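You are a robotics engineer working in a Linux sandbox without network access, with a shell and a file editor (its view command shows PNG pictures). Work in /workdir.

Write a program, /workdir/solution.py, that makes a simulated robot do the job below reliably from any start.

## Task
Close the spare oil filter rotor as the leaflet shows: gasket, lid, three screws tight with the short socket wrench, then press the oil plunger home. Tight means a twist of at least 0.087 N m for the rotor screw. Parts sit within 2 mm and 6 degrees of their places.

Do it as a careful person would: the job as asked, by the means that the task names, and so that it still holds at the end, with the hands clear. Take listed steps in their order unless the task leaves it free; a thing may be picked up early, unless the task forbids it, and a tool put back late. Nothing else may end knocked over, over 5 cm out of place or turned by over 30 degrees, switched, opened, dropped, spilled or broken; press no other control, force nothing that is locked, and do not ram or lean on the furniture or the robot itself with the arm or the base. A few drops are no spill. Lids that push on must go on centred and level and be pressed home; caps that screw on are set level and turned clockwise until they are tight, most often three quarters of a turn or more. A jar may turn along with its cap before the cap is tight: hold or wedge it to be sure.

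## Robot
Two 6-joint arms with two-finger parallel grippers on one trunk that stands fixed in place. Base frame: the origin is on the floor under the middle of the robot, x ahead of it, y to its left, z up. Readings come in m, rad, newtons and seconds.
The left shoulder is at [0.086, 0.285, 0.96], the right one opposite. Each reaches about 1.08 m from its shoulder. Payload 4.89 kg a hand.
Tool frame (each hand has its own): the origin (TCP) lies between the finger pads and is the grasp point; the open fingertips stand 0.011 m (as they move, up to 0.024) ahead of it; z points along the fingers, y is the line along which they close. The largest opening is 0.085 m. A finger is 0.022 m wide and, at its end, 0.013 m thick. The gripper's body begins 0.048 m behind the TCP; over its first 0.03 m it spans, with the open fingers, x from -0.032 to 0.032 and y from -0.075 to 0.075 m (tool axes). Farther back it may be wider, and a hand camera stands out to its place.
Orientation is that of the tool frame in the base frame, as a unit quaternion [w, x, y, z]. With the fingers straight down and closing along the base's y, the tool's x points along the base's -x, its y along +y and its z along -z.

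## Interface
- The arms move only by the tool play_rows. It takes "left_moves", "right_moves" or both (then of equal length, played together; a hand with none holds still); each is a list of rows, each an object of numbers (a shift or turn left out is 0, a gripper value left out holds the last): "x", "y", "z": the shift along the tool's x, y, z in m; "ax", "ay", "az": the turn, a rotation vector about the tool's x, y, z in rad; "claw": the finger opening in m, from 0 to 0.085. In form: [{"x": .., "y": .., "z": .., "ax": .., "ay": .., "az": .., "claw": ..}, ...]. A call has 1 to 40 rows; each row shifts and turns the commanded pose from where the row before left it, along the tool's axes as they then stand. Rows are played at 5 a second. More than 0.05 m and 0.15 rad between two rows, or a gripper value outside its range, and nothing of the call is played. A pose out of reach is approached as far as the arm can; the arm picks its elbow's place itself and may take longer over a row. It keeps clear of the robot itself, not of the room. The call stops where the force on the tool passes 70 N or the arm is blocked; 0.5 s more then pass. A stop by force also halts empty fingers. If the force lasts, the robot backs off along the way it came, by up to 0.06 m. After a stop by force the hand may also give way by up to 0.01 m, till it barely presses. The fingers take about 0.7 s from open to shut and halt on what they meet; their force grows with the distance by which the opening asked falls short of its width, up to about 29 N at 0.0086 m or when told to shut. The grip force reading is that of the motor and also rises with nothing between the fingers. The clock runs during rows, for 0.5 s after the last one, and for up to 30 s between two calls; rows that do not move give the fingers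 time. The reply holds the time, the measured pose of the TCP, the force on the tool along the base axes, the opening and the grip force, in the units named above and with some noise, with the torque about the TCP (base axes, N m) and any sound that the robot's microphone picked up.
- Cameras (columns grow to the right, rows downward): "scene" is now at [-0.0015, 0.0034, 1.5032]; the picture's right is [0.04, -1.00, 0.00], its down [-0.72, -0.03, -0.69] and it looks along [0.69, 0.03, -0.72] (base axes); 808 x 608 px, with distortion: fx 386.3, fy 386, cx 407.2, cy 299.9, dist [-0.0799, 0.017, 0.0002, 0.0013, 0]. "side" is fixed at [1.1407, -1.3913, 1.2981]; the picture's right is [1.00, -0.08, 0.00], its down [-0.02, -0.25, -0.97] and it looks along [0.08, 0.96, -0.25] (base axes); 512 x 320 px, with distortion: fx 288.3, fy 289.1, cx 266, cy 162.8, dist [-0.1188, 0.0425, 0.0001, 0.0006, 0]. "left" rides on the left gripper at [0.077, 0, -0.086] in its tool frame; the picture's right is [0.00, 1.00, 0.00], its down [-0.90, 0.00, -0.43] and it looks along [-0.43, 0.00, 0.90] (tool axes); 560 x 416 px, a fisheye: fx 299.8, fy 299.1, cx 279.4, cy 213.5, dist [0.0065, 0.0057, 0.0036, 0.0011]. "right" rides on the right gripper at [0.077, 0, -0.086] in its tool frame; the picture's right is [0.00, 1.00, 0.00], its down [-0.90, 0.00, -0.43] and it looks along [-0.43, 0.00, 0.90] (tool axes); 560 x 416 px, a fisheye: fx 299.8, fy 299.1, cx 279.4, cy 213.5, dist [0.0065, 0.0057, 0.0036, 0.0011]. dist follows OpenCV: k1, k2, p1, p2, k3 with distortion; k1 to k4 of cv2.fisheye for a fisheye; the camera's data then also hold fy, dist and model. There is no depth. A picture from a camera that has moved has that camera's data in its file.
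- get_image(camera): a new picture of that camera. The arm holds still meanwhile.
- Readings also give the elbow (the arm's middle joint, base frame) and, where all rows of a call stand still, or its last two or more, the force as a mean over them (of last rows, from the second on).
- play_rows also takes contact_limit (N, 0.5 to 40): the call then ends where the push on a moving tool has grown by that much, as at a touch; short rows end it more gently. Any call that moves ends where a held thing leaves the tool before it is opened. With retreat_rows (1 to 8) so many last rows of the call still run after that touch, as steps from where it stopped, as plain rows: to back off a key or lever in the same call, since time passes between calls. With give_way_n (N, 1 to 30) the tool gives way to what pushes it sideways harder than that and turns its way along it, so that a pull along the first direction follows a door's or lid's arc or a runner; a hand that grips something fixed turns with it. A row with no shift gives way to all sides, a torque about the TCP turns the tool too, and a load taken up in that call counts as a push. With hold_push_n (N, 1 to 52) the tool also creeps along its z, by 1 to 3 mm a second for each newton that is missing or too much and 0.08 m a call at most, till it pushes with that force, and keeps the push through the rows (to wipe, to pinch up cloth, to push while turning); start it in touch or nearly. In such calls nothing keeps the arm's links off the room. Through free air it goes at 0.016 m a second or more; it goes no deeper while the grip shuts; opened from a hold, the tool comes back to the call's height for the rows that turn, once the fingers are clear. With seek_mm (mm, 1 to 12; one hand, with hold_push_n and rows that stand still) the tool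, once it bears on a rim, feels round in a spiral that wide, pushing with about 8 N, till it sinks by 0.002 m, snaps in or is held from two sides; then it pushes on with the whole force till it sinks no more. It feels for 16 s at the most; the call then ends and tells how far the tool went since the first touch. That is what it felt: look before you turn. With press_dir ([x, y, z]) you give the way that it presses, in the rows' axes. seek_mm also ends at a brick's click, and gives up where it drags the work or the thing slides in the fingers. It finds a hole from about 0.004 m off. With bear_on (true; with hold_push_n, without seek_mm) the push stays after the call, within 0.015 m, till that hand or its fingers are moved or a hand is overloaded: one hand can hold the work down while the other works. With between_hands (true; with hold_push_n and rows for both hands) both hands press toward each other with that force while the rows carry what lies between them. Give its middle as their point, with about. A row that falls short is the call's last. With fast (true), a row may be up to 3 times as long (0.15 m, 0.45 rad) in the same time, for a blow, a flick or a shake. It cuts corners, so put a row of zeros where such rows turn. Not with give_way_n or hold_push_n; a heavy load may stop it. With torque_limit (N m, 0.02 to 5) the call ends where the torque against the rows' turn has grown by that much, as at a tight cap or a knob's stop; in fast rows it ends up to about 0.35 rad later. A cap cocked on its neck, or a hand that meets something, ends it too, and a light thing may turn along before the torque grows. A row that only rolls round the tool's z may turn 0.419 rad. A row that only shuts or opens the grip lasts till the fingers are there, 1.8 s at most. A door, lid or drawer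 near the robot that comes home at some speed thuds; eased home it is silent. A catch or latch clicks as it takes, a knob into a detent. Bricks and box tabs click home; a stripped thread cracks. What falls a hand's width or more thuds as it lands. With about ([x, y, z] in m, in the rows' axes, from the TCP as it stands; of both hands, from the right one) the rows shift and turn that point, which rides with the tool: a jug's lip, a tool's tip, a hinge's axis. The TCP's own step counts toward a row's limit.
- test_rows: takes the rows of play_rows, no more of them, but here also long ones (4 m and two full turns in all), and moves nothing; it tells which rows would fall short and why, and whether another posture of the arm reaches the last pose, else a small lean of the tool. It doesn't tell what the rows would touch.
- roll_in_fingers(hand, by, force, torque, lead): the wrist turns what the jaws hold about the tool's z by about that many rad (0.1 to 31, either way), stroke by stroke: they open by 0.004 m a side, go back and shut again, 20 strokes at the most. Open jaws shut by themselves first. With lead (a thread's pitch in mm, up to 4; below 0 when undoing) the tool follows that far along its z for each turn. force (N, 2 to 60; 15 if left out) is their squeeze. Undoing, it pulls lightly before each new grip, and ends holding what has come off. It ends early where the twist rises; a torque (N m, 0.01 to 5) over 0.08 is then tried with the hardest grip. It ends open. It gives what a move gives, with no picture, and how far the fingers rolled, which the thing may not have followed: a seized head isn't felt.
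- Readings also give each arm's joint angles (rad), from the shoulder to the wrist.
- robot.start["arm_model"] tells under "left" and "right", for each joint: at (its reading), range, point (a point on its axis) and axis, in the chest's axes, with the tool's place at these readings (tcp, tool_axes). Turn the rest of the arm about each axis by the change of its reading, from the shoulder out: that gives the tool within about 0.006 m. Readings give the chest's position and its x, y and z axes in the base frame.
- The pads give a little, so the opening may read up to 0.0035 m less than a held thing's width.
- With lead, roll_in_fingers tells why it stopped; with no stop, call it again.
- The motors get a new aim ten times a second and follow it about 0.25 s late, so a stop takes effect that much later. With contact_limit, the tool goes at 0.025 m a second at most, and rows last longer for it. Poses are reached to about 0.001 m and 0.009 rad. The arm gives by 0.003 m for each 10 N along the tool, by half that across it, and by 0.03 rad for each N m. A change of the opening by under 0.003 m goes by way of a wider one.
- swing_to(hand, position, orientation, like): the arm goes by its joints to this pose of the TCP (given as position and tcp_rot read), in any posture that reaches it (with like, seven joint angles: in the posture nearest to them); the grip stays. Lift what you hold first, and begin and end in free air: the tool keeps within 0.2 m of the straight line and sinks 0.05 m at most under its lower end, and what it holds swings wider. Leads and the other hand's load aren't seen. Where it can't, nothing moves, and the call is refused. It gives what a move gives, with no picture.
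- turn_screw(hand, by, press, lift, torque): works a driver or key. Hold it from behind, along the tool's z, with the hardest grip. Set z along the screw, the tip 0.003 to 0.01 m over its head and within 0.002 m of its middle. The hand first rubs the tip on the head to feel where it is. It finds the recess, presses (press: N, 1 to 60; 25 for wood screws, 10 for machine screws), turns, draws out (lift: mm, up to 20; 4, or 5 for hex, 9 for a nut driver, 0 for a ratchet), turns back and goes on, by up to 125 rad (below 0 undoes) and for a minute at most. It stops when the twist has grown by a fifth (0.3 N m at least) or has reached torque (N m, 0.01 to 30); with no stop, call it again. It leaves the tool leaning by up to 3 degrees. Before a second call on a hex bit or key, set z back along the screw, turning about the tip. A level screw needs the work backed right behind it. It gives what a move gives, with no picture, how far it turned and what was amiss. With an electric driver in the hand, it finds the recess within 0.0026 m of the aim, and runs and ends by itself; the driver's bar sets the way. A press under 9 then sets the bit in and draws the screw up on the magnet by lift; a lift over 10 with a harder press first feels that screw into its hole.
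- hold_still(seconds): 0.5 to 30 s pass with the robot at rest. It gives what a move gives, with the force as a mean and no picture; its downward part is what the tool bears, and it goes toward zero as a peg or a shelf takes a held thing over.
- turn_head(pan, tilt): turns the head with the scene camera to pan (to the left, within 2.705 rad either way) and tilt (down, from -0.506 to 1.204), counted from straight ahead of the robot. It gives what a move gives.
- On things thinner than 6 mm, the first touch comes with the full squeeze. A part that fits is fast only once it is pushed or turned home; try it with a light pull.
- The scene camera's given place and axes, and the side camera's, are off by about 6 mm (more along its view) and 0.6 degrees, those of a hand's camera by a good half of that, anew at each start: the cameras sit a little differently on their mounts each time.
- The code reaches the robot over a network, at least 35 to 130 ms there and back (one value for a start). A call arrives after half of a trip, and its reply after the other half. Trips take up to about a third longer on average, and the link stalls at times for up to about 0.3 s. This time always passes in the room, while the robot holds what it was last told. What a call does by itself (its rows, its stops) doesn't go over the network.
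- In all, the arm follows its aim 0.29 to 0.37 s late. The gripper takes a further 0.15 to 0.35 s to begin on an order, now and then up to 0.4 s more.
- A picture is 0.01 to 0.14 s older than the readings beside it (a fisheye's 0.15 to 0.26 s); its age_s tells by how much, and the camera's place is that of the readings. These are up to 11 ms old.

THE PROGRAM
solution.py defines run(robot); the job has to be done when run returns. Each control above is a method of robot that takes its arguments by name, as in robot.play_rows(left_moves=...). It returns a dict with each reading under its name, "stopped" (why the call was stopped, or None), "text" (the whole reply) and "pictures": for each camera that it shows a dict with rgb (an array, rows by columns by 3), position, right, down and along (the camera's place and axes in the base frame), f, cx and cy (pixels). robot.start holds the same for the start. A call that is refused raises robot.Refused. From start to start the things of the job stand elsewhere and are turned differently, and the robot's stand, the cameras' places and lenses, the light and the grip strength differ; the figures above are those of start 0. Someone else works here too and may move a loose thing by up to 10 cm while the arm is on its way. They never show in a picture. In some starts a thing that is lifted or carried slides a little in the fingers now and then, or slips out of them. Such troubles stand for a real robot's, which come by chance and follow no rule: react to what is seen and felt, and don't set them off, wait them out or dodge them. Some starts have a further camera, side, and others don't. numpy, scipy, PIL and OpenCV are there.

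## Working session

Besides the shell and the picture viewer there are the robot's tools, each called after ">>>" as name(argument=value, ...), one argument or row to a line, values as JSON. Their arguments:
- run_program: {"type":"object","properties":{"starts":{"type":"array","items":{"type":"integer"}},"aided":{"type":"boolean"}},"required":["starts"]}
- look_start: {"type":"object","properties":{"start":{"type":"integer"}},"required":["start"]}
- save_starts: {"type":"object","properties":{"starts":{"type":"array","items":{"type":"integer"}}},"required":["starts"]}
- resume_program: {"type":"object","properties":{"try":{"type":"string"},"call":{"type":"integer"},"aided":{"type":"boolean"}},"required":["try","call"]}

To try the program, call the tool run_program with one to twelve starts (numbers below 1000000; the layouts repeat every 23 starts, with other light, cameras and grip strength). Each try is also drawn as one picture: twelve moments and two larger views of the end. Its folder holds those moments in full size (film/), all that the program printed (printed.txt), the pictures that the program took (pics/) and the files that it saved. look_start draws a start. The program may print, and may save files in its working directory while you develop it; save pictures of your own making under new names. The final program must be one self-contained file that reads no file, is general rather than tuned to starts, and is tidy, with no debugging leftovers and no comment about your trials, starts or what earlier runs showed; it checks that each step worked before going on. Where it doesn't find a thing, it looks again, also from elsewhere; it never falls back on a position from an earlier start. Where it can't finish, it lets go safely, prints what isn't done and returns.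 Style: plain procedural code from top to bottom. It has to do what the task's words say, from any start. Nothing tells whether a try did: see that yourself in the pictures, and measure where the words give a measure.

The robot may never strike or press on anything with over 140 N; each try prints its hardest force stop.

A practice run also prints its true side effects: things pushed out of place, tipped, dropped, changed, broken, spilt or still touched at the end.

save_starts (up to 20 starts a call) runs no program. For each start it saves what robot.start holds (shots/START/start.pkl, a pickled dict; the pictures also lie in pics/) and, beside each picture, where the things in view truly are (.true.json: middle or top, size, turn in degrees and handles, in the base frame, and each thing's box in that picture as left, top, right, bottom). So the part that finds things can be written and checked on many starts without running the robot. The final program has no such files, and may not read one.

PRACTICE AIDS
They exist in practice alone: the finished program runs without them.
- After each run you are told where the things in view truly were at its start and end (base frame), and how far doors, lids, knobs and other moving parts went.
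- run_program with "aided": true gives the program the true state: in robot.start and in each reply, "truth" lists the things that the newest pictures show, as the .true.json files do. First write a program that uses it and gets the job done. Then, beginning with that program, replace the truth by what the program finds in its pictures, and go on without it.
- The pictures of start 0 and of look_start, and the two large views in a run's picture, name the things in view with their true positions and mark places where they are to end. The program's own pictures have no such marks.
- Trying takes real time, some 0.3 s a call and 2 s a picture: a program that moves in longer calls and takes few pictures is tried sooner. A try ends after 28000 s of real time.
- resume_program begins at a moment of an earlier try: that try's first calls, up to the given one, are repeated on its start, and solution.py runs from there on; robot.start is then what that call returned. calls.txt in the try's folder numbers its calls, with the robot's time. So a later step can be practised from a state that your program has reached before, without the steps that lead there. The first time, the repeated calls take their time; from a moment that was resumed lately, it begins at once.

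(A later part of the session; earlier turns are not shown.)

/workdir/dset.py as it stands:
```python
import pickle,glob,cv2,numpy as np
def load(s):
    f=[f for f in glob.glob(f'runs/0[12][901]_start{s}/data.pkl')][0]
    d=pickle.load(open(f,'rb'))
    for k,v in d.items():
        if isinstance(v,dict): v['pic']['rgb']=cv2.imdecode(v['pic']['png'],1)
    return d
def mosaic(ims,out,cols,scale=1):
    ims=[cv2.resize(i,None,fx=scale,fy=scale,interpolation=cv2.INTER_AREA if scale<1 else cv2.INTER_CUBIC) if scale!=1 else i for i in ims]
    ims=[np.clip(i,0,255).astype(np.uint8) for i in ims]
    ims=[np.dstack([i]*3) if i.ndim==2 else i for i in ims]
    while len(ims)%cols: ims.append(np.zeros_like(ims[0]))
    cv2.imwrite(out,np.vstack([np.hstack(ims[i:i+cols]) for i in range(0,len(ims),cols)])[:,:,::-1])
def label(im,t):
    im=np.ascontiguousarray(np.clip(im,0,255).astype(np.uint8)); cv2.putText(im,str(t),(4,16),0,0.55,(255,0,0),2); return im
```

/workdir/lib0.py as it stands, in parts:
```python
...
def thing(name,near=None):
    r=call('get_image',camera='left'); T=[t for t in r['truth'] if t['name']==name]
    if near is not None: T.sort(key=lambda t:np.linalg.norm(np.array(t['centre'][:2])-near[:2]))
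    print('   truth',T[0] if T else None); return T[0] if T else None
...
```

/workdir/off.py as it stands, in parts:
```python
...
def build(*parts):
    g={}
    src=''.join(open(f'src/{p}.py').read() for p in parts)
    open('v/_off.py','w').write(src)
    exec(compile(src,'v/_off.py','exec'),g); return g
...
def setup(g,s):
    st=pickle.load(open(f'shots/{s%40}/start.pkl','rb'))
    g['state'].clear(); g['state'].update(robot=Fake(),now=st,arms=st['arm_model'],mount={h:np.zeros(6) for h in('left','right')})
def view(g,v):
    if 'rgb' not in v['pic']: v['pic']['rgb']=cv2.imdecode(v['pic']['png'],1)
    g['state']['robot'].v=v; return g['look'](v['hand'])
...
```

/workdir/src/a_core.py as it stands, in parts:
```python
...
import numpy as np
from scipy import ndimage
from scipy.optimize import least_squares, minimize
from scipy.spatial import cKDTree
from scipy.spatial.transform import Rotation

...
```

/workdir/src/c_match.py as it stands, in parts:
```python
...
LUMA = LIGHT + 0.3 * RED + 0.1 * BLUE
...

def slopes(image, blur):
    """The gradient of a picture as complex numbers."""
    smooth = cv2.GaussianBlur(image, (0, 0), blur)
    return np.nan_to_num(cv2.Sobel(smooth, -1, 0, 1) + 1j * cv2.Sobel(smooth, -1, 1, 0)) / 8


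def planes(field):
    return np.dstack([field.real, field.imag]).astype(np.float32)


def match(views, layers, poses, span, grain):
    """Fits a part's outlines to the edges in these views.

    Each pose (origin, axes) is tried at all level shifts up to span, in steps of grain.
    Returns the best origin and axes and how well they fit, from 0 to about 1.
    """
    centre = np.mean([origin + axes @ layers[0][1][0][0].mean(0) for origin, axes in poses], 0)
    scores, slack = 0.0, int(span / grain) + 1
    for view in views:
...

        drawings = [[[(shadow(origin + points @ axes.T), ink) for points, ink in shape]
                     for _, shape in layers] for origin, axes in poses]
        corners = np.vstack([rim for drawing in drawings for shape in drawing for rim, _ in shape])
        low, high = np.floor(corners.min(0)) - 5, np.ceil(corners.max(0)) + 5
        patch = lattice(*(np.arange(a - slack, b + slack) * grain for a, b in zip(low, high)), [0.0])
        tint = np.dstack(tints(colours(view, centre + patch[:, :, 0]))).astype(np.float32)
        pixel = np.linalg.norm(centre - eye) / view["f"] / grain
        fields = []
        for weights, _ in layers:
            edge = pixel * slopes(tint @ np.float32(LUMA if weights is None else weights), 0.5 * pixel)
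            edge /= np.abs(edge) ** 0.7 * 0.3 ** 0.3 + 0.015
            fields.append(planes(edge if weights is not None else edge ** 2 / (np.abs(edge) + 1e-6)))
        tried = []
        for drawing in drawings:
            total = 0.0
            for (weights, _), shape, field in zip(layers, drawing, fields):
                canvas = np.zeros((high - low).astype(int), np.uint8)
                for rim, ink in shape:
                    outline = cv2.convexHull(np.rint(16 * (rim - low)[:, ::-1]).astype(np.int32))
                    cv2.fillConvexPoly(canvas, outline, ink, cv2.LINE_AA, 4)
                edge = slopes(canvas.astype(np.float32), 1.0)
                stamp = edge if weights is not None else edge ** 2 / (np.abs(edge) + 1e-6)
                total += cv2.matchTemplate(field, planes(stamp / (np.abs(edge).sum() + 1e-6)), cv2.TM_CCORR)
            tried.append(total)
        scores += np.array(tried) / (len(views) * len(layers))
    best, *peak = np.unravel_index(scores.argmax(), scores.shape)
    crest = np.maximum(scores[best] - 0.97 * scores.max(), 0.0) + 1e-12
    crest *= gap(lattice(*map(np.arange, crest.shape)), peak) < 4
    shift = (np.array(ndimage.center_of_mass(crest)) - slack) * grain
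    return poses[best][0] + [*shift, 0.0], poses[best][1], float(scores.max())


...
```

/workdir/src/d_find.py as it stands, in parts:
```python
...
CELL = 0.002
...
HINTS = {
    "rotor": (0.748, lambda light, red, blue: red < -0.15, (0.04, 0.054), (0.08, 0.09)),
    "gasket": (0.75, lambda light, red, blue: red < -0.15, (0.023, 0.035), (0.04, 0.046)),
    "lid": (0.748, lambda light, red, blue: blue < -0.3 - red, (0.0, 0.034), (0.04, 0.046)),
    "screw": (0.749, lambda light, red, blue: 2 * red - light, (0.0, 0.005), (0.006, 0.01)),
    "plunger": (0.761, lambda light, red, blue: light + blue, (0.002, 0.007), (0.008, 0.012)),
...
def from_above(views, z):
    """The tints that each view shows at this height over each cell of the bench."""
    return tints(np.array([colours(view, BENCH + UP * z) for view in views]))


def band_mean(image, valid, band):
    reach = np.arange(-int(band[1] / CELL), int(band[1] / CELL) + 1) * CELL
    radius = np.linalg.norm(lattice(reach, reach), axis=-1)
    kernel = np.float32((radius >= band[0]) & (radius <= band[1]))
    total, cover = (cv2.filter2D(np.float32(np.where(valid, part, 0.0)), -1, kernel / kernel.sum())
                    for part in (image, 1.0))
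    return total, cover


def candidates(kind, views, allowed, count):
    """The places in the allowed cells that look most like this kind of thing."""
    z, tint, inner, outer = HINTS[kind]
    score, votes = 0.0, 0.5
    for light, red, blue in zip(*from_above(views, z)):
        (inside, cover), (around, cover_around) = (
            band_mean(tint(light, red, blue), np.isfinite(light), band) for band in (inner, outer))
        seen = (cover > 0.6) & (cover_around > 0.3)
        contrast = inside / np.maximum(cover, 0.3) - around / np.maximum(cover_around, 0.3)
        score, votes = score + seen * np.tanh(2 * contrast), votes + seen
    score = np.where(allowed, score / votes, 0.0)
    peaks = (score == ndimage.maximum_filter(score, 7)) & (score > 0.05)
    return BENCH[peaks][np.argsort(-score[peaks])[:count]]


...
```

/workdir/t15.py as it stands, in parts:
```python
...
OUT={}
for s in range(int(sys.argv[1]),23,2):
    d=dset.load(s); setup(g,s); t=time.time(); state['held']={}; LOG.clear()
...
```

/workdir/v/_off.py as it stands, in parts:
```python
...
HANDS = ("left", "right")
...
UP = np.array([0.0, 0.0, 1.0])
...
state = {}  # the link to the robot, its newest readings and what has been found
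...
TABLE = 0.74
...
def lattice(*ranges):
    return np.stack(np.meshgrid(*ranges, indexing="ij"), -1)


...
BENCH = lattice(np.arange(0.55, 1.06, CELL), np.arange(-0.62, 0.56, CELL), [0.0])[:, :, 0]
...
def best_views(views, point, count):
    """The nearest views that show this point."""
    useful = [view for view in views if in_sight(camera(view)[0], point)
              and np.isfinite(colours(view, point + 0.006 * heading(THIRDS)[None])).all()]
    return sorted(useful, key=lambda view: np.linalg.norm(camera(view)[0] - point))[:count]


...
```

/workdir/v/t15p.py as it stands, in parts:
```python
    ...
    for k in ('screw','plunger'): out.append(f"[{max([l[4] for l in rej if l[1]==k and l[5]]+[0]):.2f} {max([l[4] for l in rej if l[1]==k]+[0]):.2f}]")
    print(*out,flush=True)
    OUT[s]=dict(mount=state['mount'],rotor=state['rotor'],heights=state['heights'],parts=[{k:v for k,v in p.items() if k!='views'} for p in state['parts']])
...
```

```bash
cd /workdir; export OMP_NUM_THREADS=1; cp v/t15p.py t15p.py; python3 -W ignore -m cProfile -o v/prof t15p.py 5; python3 -c "
import pstats; p=pstats.Stats('v/prof'); p.strip_dirs().sort_stats('cumtime').print_stats(22)" | tail -25 | cut -c1-130
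```

```text
5 148 g0.42/0.5 l0.61/0.5 p0.61/0.5 s0.59/0.3 s0.59/0.3 s0.54/0.4 [0.00 0.42] [0.00 0.21]
   ncalls  tottime  percall  cumtime  percall filename:lineno(function)
    528/1    0.006    0.000  149.359  149.359 {built-in method builtins.exec}
        1    0.001    0.001  149.359  149.359 t15p.py:1(<module>)
        1    0.003    0.003  148.443  148.443 _off.py:710(study_bench)
        5    0.010    0.002  131.722   26.344 _off.py:659(find)
      212    3.428    0.016  125.740    0.593 _off.py:367(match)
       55    0.005    0.000  116.783    2.123 _off.py:624(locate)
     9054  113.062    0.012  113.062    0.012 {matchTemplate}
        3    0.001    0.000   43.386   14.462 _off.py:430(fit_disc)
        6    0.150    0.025   15.897    2.650 _off.py:503(candidates)
      413   11.167    0.027   11.167    0.027 {filter2D}
      294    0.052    0.000   10.725    0.036 _off.py:508(<genexpr>)
      196    0.011    0.000   10.640    0.054 _off.py:494(band_mean)
      588    0.118    0.000   10.585    0.018 _off.py:498(<genexpr>)
        1    0.003    0.003   10.265   10.265 _off.py:441(calibrate)
       30    0.509    0.017    8.929    0.298 _off.py:489(from_above)
    10083    1.995    0.000    5.997    0.001 _off.py:357(slopes)
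    21454    4.051    0.000    5.608    0.000 _off.py:259(project)
     2164    0.013    0.000    5.489    0.003 _off.py:275(colours)
        1    0.213    0.213    4.004    4.004 _off.py:534(fixture_heights)
    10083    1.369    0.000    2.624    0.000 _type_check_impl.py:373(nan_to_num)
      791    2.521    0.003    2.547    0.003 _off.py:301(tints)
       72    0.004    0.000    1.806    0.025 __init__.py:1(<module>)
```

```bash
cd /workdir; python3 - <<'EOF'
p='src/a_core.py'; s=open(p).read()
s=s.replace('''from scipy import ndimage
from scipy.optimize import least_squares, minimize
from scipy.spatial import cKDTree
''','''from scipy import fft, ndimage, signal
from scipy.optimize import least_squares
''')
open(p,'w').write(s)
p='src/c_match.py'; s=open(p).read()
i=s.index('def slopes'); j=s.index('def match')
s=s[:i]+'''def slopes(image, blur):
    """The gradient of a picture as complex numbers."""
    smooth = cv2.GaussianBlur(image, (0, 0), blur)
    gradient = np.dstack([cv2.Sobel(smooth, -1, 0, 1), cv2.Sobel(smooth, -1, 1, 0)]) / 8
    gradient[np.isnan(gradient)] = 0.0
    return gradient.view(np.complex64)[..., 0]


def either_way(edge):
    """Doubles the angles of a gradient, so that light on dark equals dark on light."""
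    return edge ** 2 / (np.abs(edge) + 1e-6)


'''+s[j:]
s=s.replace('''        fields = []
        for weights, _ in layers:
            edge = pixel * slopes(tint @ np.float32(LUMA if weights is None else weights), 0.5 * pixel)
            edge /= np.abs(edge) ** 0.7 * 0.3 ** 0.3 + 0.015
            fields.append(planes(edge if weights is not None else edge ** 2 / (np.abs(edge) + 1e-6)))
''','''        size, fields = [fft.next_fast_len(length) for length in tint.shape[:2]], []
        for weights, _ in layers:
            edge = float(pixel) * slopes(tint @ np.float32(LUMA if weights is None else weights), 0.5 * pixel)
            edge /= np.abs(edge) ** 0.7 * 0.3 ** 0.3 + 0.015
            fields.append(fft.fft2(either_way(edge) if weights is None else edge, size))
''')
s=s.replace('''                stamp = edge if weights is not None else edge ** 2 / (np.abs(edge) + 1e-6)
                total += cv2.matchTemplate(field, planes(stamp / (np.abs(edge).sum() + 1e-6)), cv2.TM_CCORR)
            tried.append(total)
''','''                edge *= 1 / (np.abs(edge).sum() + 1e-6)
                total += field * fft.fft2(either_way(edge) if weights is None else edge, size).conj()
            tried.append(fft.ifft2(total).real[:2 * slack + 1, :2 * slack + 1])
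''')
s=s.replace("np.abs(edge) + 1e-6)\n\n\ndef match","np.abs(edge) + 1e-12)\n\n\ndef match")
open(p,'w').write(s)
p='src/d_find.py'; s=open(p).read()
i=s.index('def band_mean'); j=s.index('    score = np.where(allowed')
s=s[:i]+'''def band_mean(images, valid, band):
    """The mean of each picture over a ring round each cell, and how much of that ring was seen."""
    reach = np.arange(-int(band[1] / CELL), int(band[1] / CELL) + 1) * CELL
    radius = np.linalg.norm(lattice(reach, reach), axis=-1)
    ring = np.float32((radius >= band[0]) & (radius <= band[1]))[None]
    total, cover = (signal.fftconvolve(np.float32(np.where(valid, part, 0.0)), ring / ring.sum(), "same", (1, 2))
                    for part in (images, 1.0))
    return total / np.maximum(cover, 0.3), cover


def candidates(kind, views, allowed, count):
    """The places in the allowed cells that look most like this kind of thing."""
    z, tint, inner, outer = HINTS[kind]
    light, red, blue = from_above(views, z)
    (inside, cover), (around, cover_around) = (
        band_mean(tint(light, red, blue), np.isfinite(light), band) for band in (inner, outer))
    seen = (cover > 0.6) & (cover_around > 0.3)
    score, votes = (seen * np.tanh(2 * (inside - around))).sum(0), seen.sum(0) + 0.5
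'''+s[j:]
open(p,'w').write(s)
EOF
sed -i 's/^    print(\*out,flush=True)/    print(*out,flush=True)\n    if not any(p["kind"]=="wrench" for p in state["parts"]): print([l for l in LOG if l[1]=="wrench"],truth(d,"short socket wrench")[0]["centre"])/' t15.py; sed 's/range(int(sys.argv\[1\]),23,2)/[int(sys.argv[1])]/' t15.py > t15p.py
export OMP_NUM_THREADS=1; python3 -W ignore -m cProfile -o v/prof t15p.py 5; python3 -c "
import pstats; p=pstats.Stats('v/prof'); p.strip_dirs().sort_stats('cumtime').print_stats(20)" | tail -22 | cut -c1-130
```

```text
5 23 g0.42/0.5 l0.61/0.5 p0.61/0.5 s0.59/0.3 s0.59/0.3 s0.54/0.4 [0.00 0.42] [0.00 0.21]
[('candidate', 'wrench', array([ 0.695, -0.091,  0.744]), np.float64(1.0), 0.07047431170940399, False)] [0.8, -0.13, 0.807]
    884/1    0.039    0.000   24.734   24.734 {built-in method builtins.exec}
        1    0.001    0.001   24.734   24.734 t15p.py:1(<module>)
        1    0.004    0.004   23.221   23.221 _off.py:711(study_bench)
        5    0.020    0.004   15.660    3.132 _off.py:660(find)
      210    1.680    0.008   10.622    0.051 _off.py:369(match)
       54    0.005    0.000    9.746    0.180 _off.py:625(locate)
    12637    0.033    0.000    7.154    0.001 _backend.py:18(__ua_function__)
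    12637    0.052    0.000    7.088    0.001 _basic_backend.py:52(_execute_nD)
        6    0.066    0.011    6.087    1.014 _off.py:506(candidates)
       30    0.485    0.016    5.792    0.193 _off.py:491(from_above)
    21438    3.952    0.000    5.468    0.000 _off.py:258(project)
     2148    0.012    0.000    5.295    0.002 _off.py:274(colours)
        3    0.001    0.000    4.516    1.505 _off.py:432(fit_disc)
       18    0.038    0.002    3.829    0.213 _off.py:510(<genexpr>)
    12565    0.075    0.000    3.769    0.000 basic.py:126(c2cn)
       12    0.058    0.005    3.757    0.313 _off.py:496(band_mean)
       36    0.198    0.006    3.696    0.103 _off.py:501(<genexpr>)
        1    0.197    0.197    3.690    3.690 _off.py:535(fixture_heights)
       24    0.001    0.000    3.496    0.146 _signaltools.py:615(fftconvolve)
       24    0.177    0.007    3.438    0.143 _signaltools.py:511(_freq_domain_conv)
```

```bash
cd /workdir; cat > t16.py <<'EOF'
from off import *
np.set_printoptions(precision=3,suppress=True,linewidth=200)
g=build('a_core','b_cam','c_match','d_find'); globals().update({k:v for k,v in g.items() if not k.startswith('__')})
M=pickle.load(open('v/mounts.pkl','rb'))
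for s in (5,1):
    d=dset.load(s); setup(g,s); state['mount'],o,A=M[s]; state['heights']=np.full(BENCH.shape[:2],TABLE)
    S=[view(g,d[f'sur{i}']) for i in range(8)]; V=[view(g,d[f'{h}{i}']) for h in HANDS for i in range(5)]
    print(candidates('wrench',S,True,4)[:,:2].tolist(),candidates('wrench',S+V,True,4)[:,:2].tolist())
    for c in candidates('wrench',S+V,True,3): print(len(best_views(S+V,c+0.865*UP,4)),len(best_views(S+V,c+0.83*UP,4)))
mosaic([d[f'sur{i}']['pic']['rgb'] for i in range(8)] if 0 else [dset.load(5)[f'sur{i}']['pic']['rgb'] for i in (3,5,7)],'v/a.png',3,0.8)
EOF
python3 -W ignore t16.py
```

```text
[[0.8020000000000003, -0.12999999999999956], [0.7960000000000003, -0.36199999999999977], [0.9240000000000004, -0.045999999999999486], [0.9220000000000004, -0.0619999999999995]] [[0.7960000000000003, -0.12599999999999956], [0.8120000000000003, -0.3959999999999998], [0.6720000000000002, -0.09199999999999953], [0.6740000000000002, -0.11199999999999954]]
4 4
1 1
3 4
[[0.8360000000000003, -0.12799999999999956], [0.8520000000000003, -0.36399999999999977], [0.7160000000000002, -0.11199999999999954], [0.7160000000000002, -0.07999999999999952]] [[0.8360000000000003, -0.12399999999999956], [0.8640000000000003, -0.3939999999999998], [0.8600000000000003, -0.3759999999999998], [0.7200000000000002, -0.09199999999999953]]
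3 4
0 0
0 0
```

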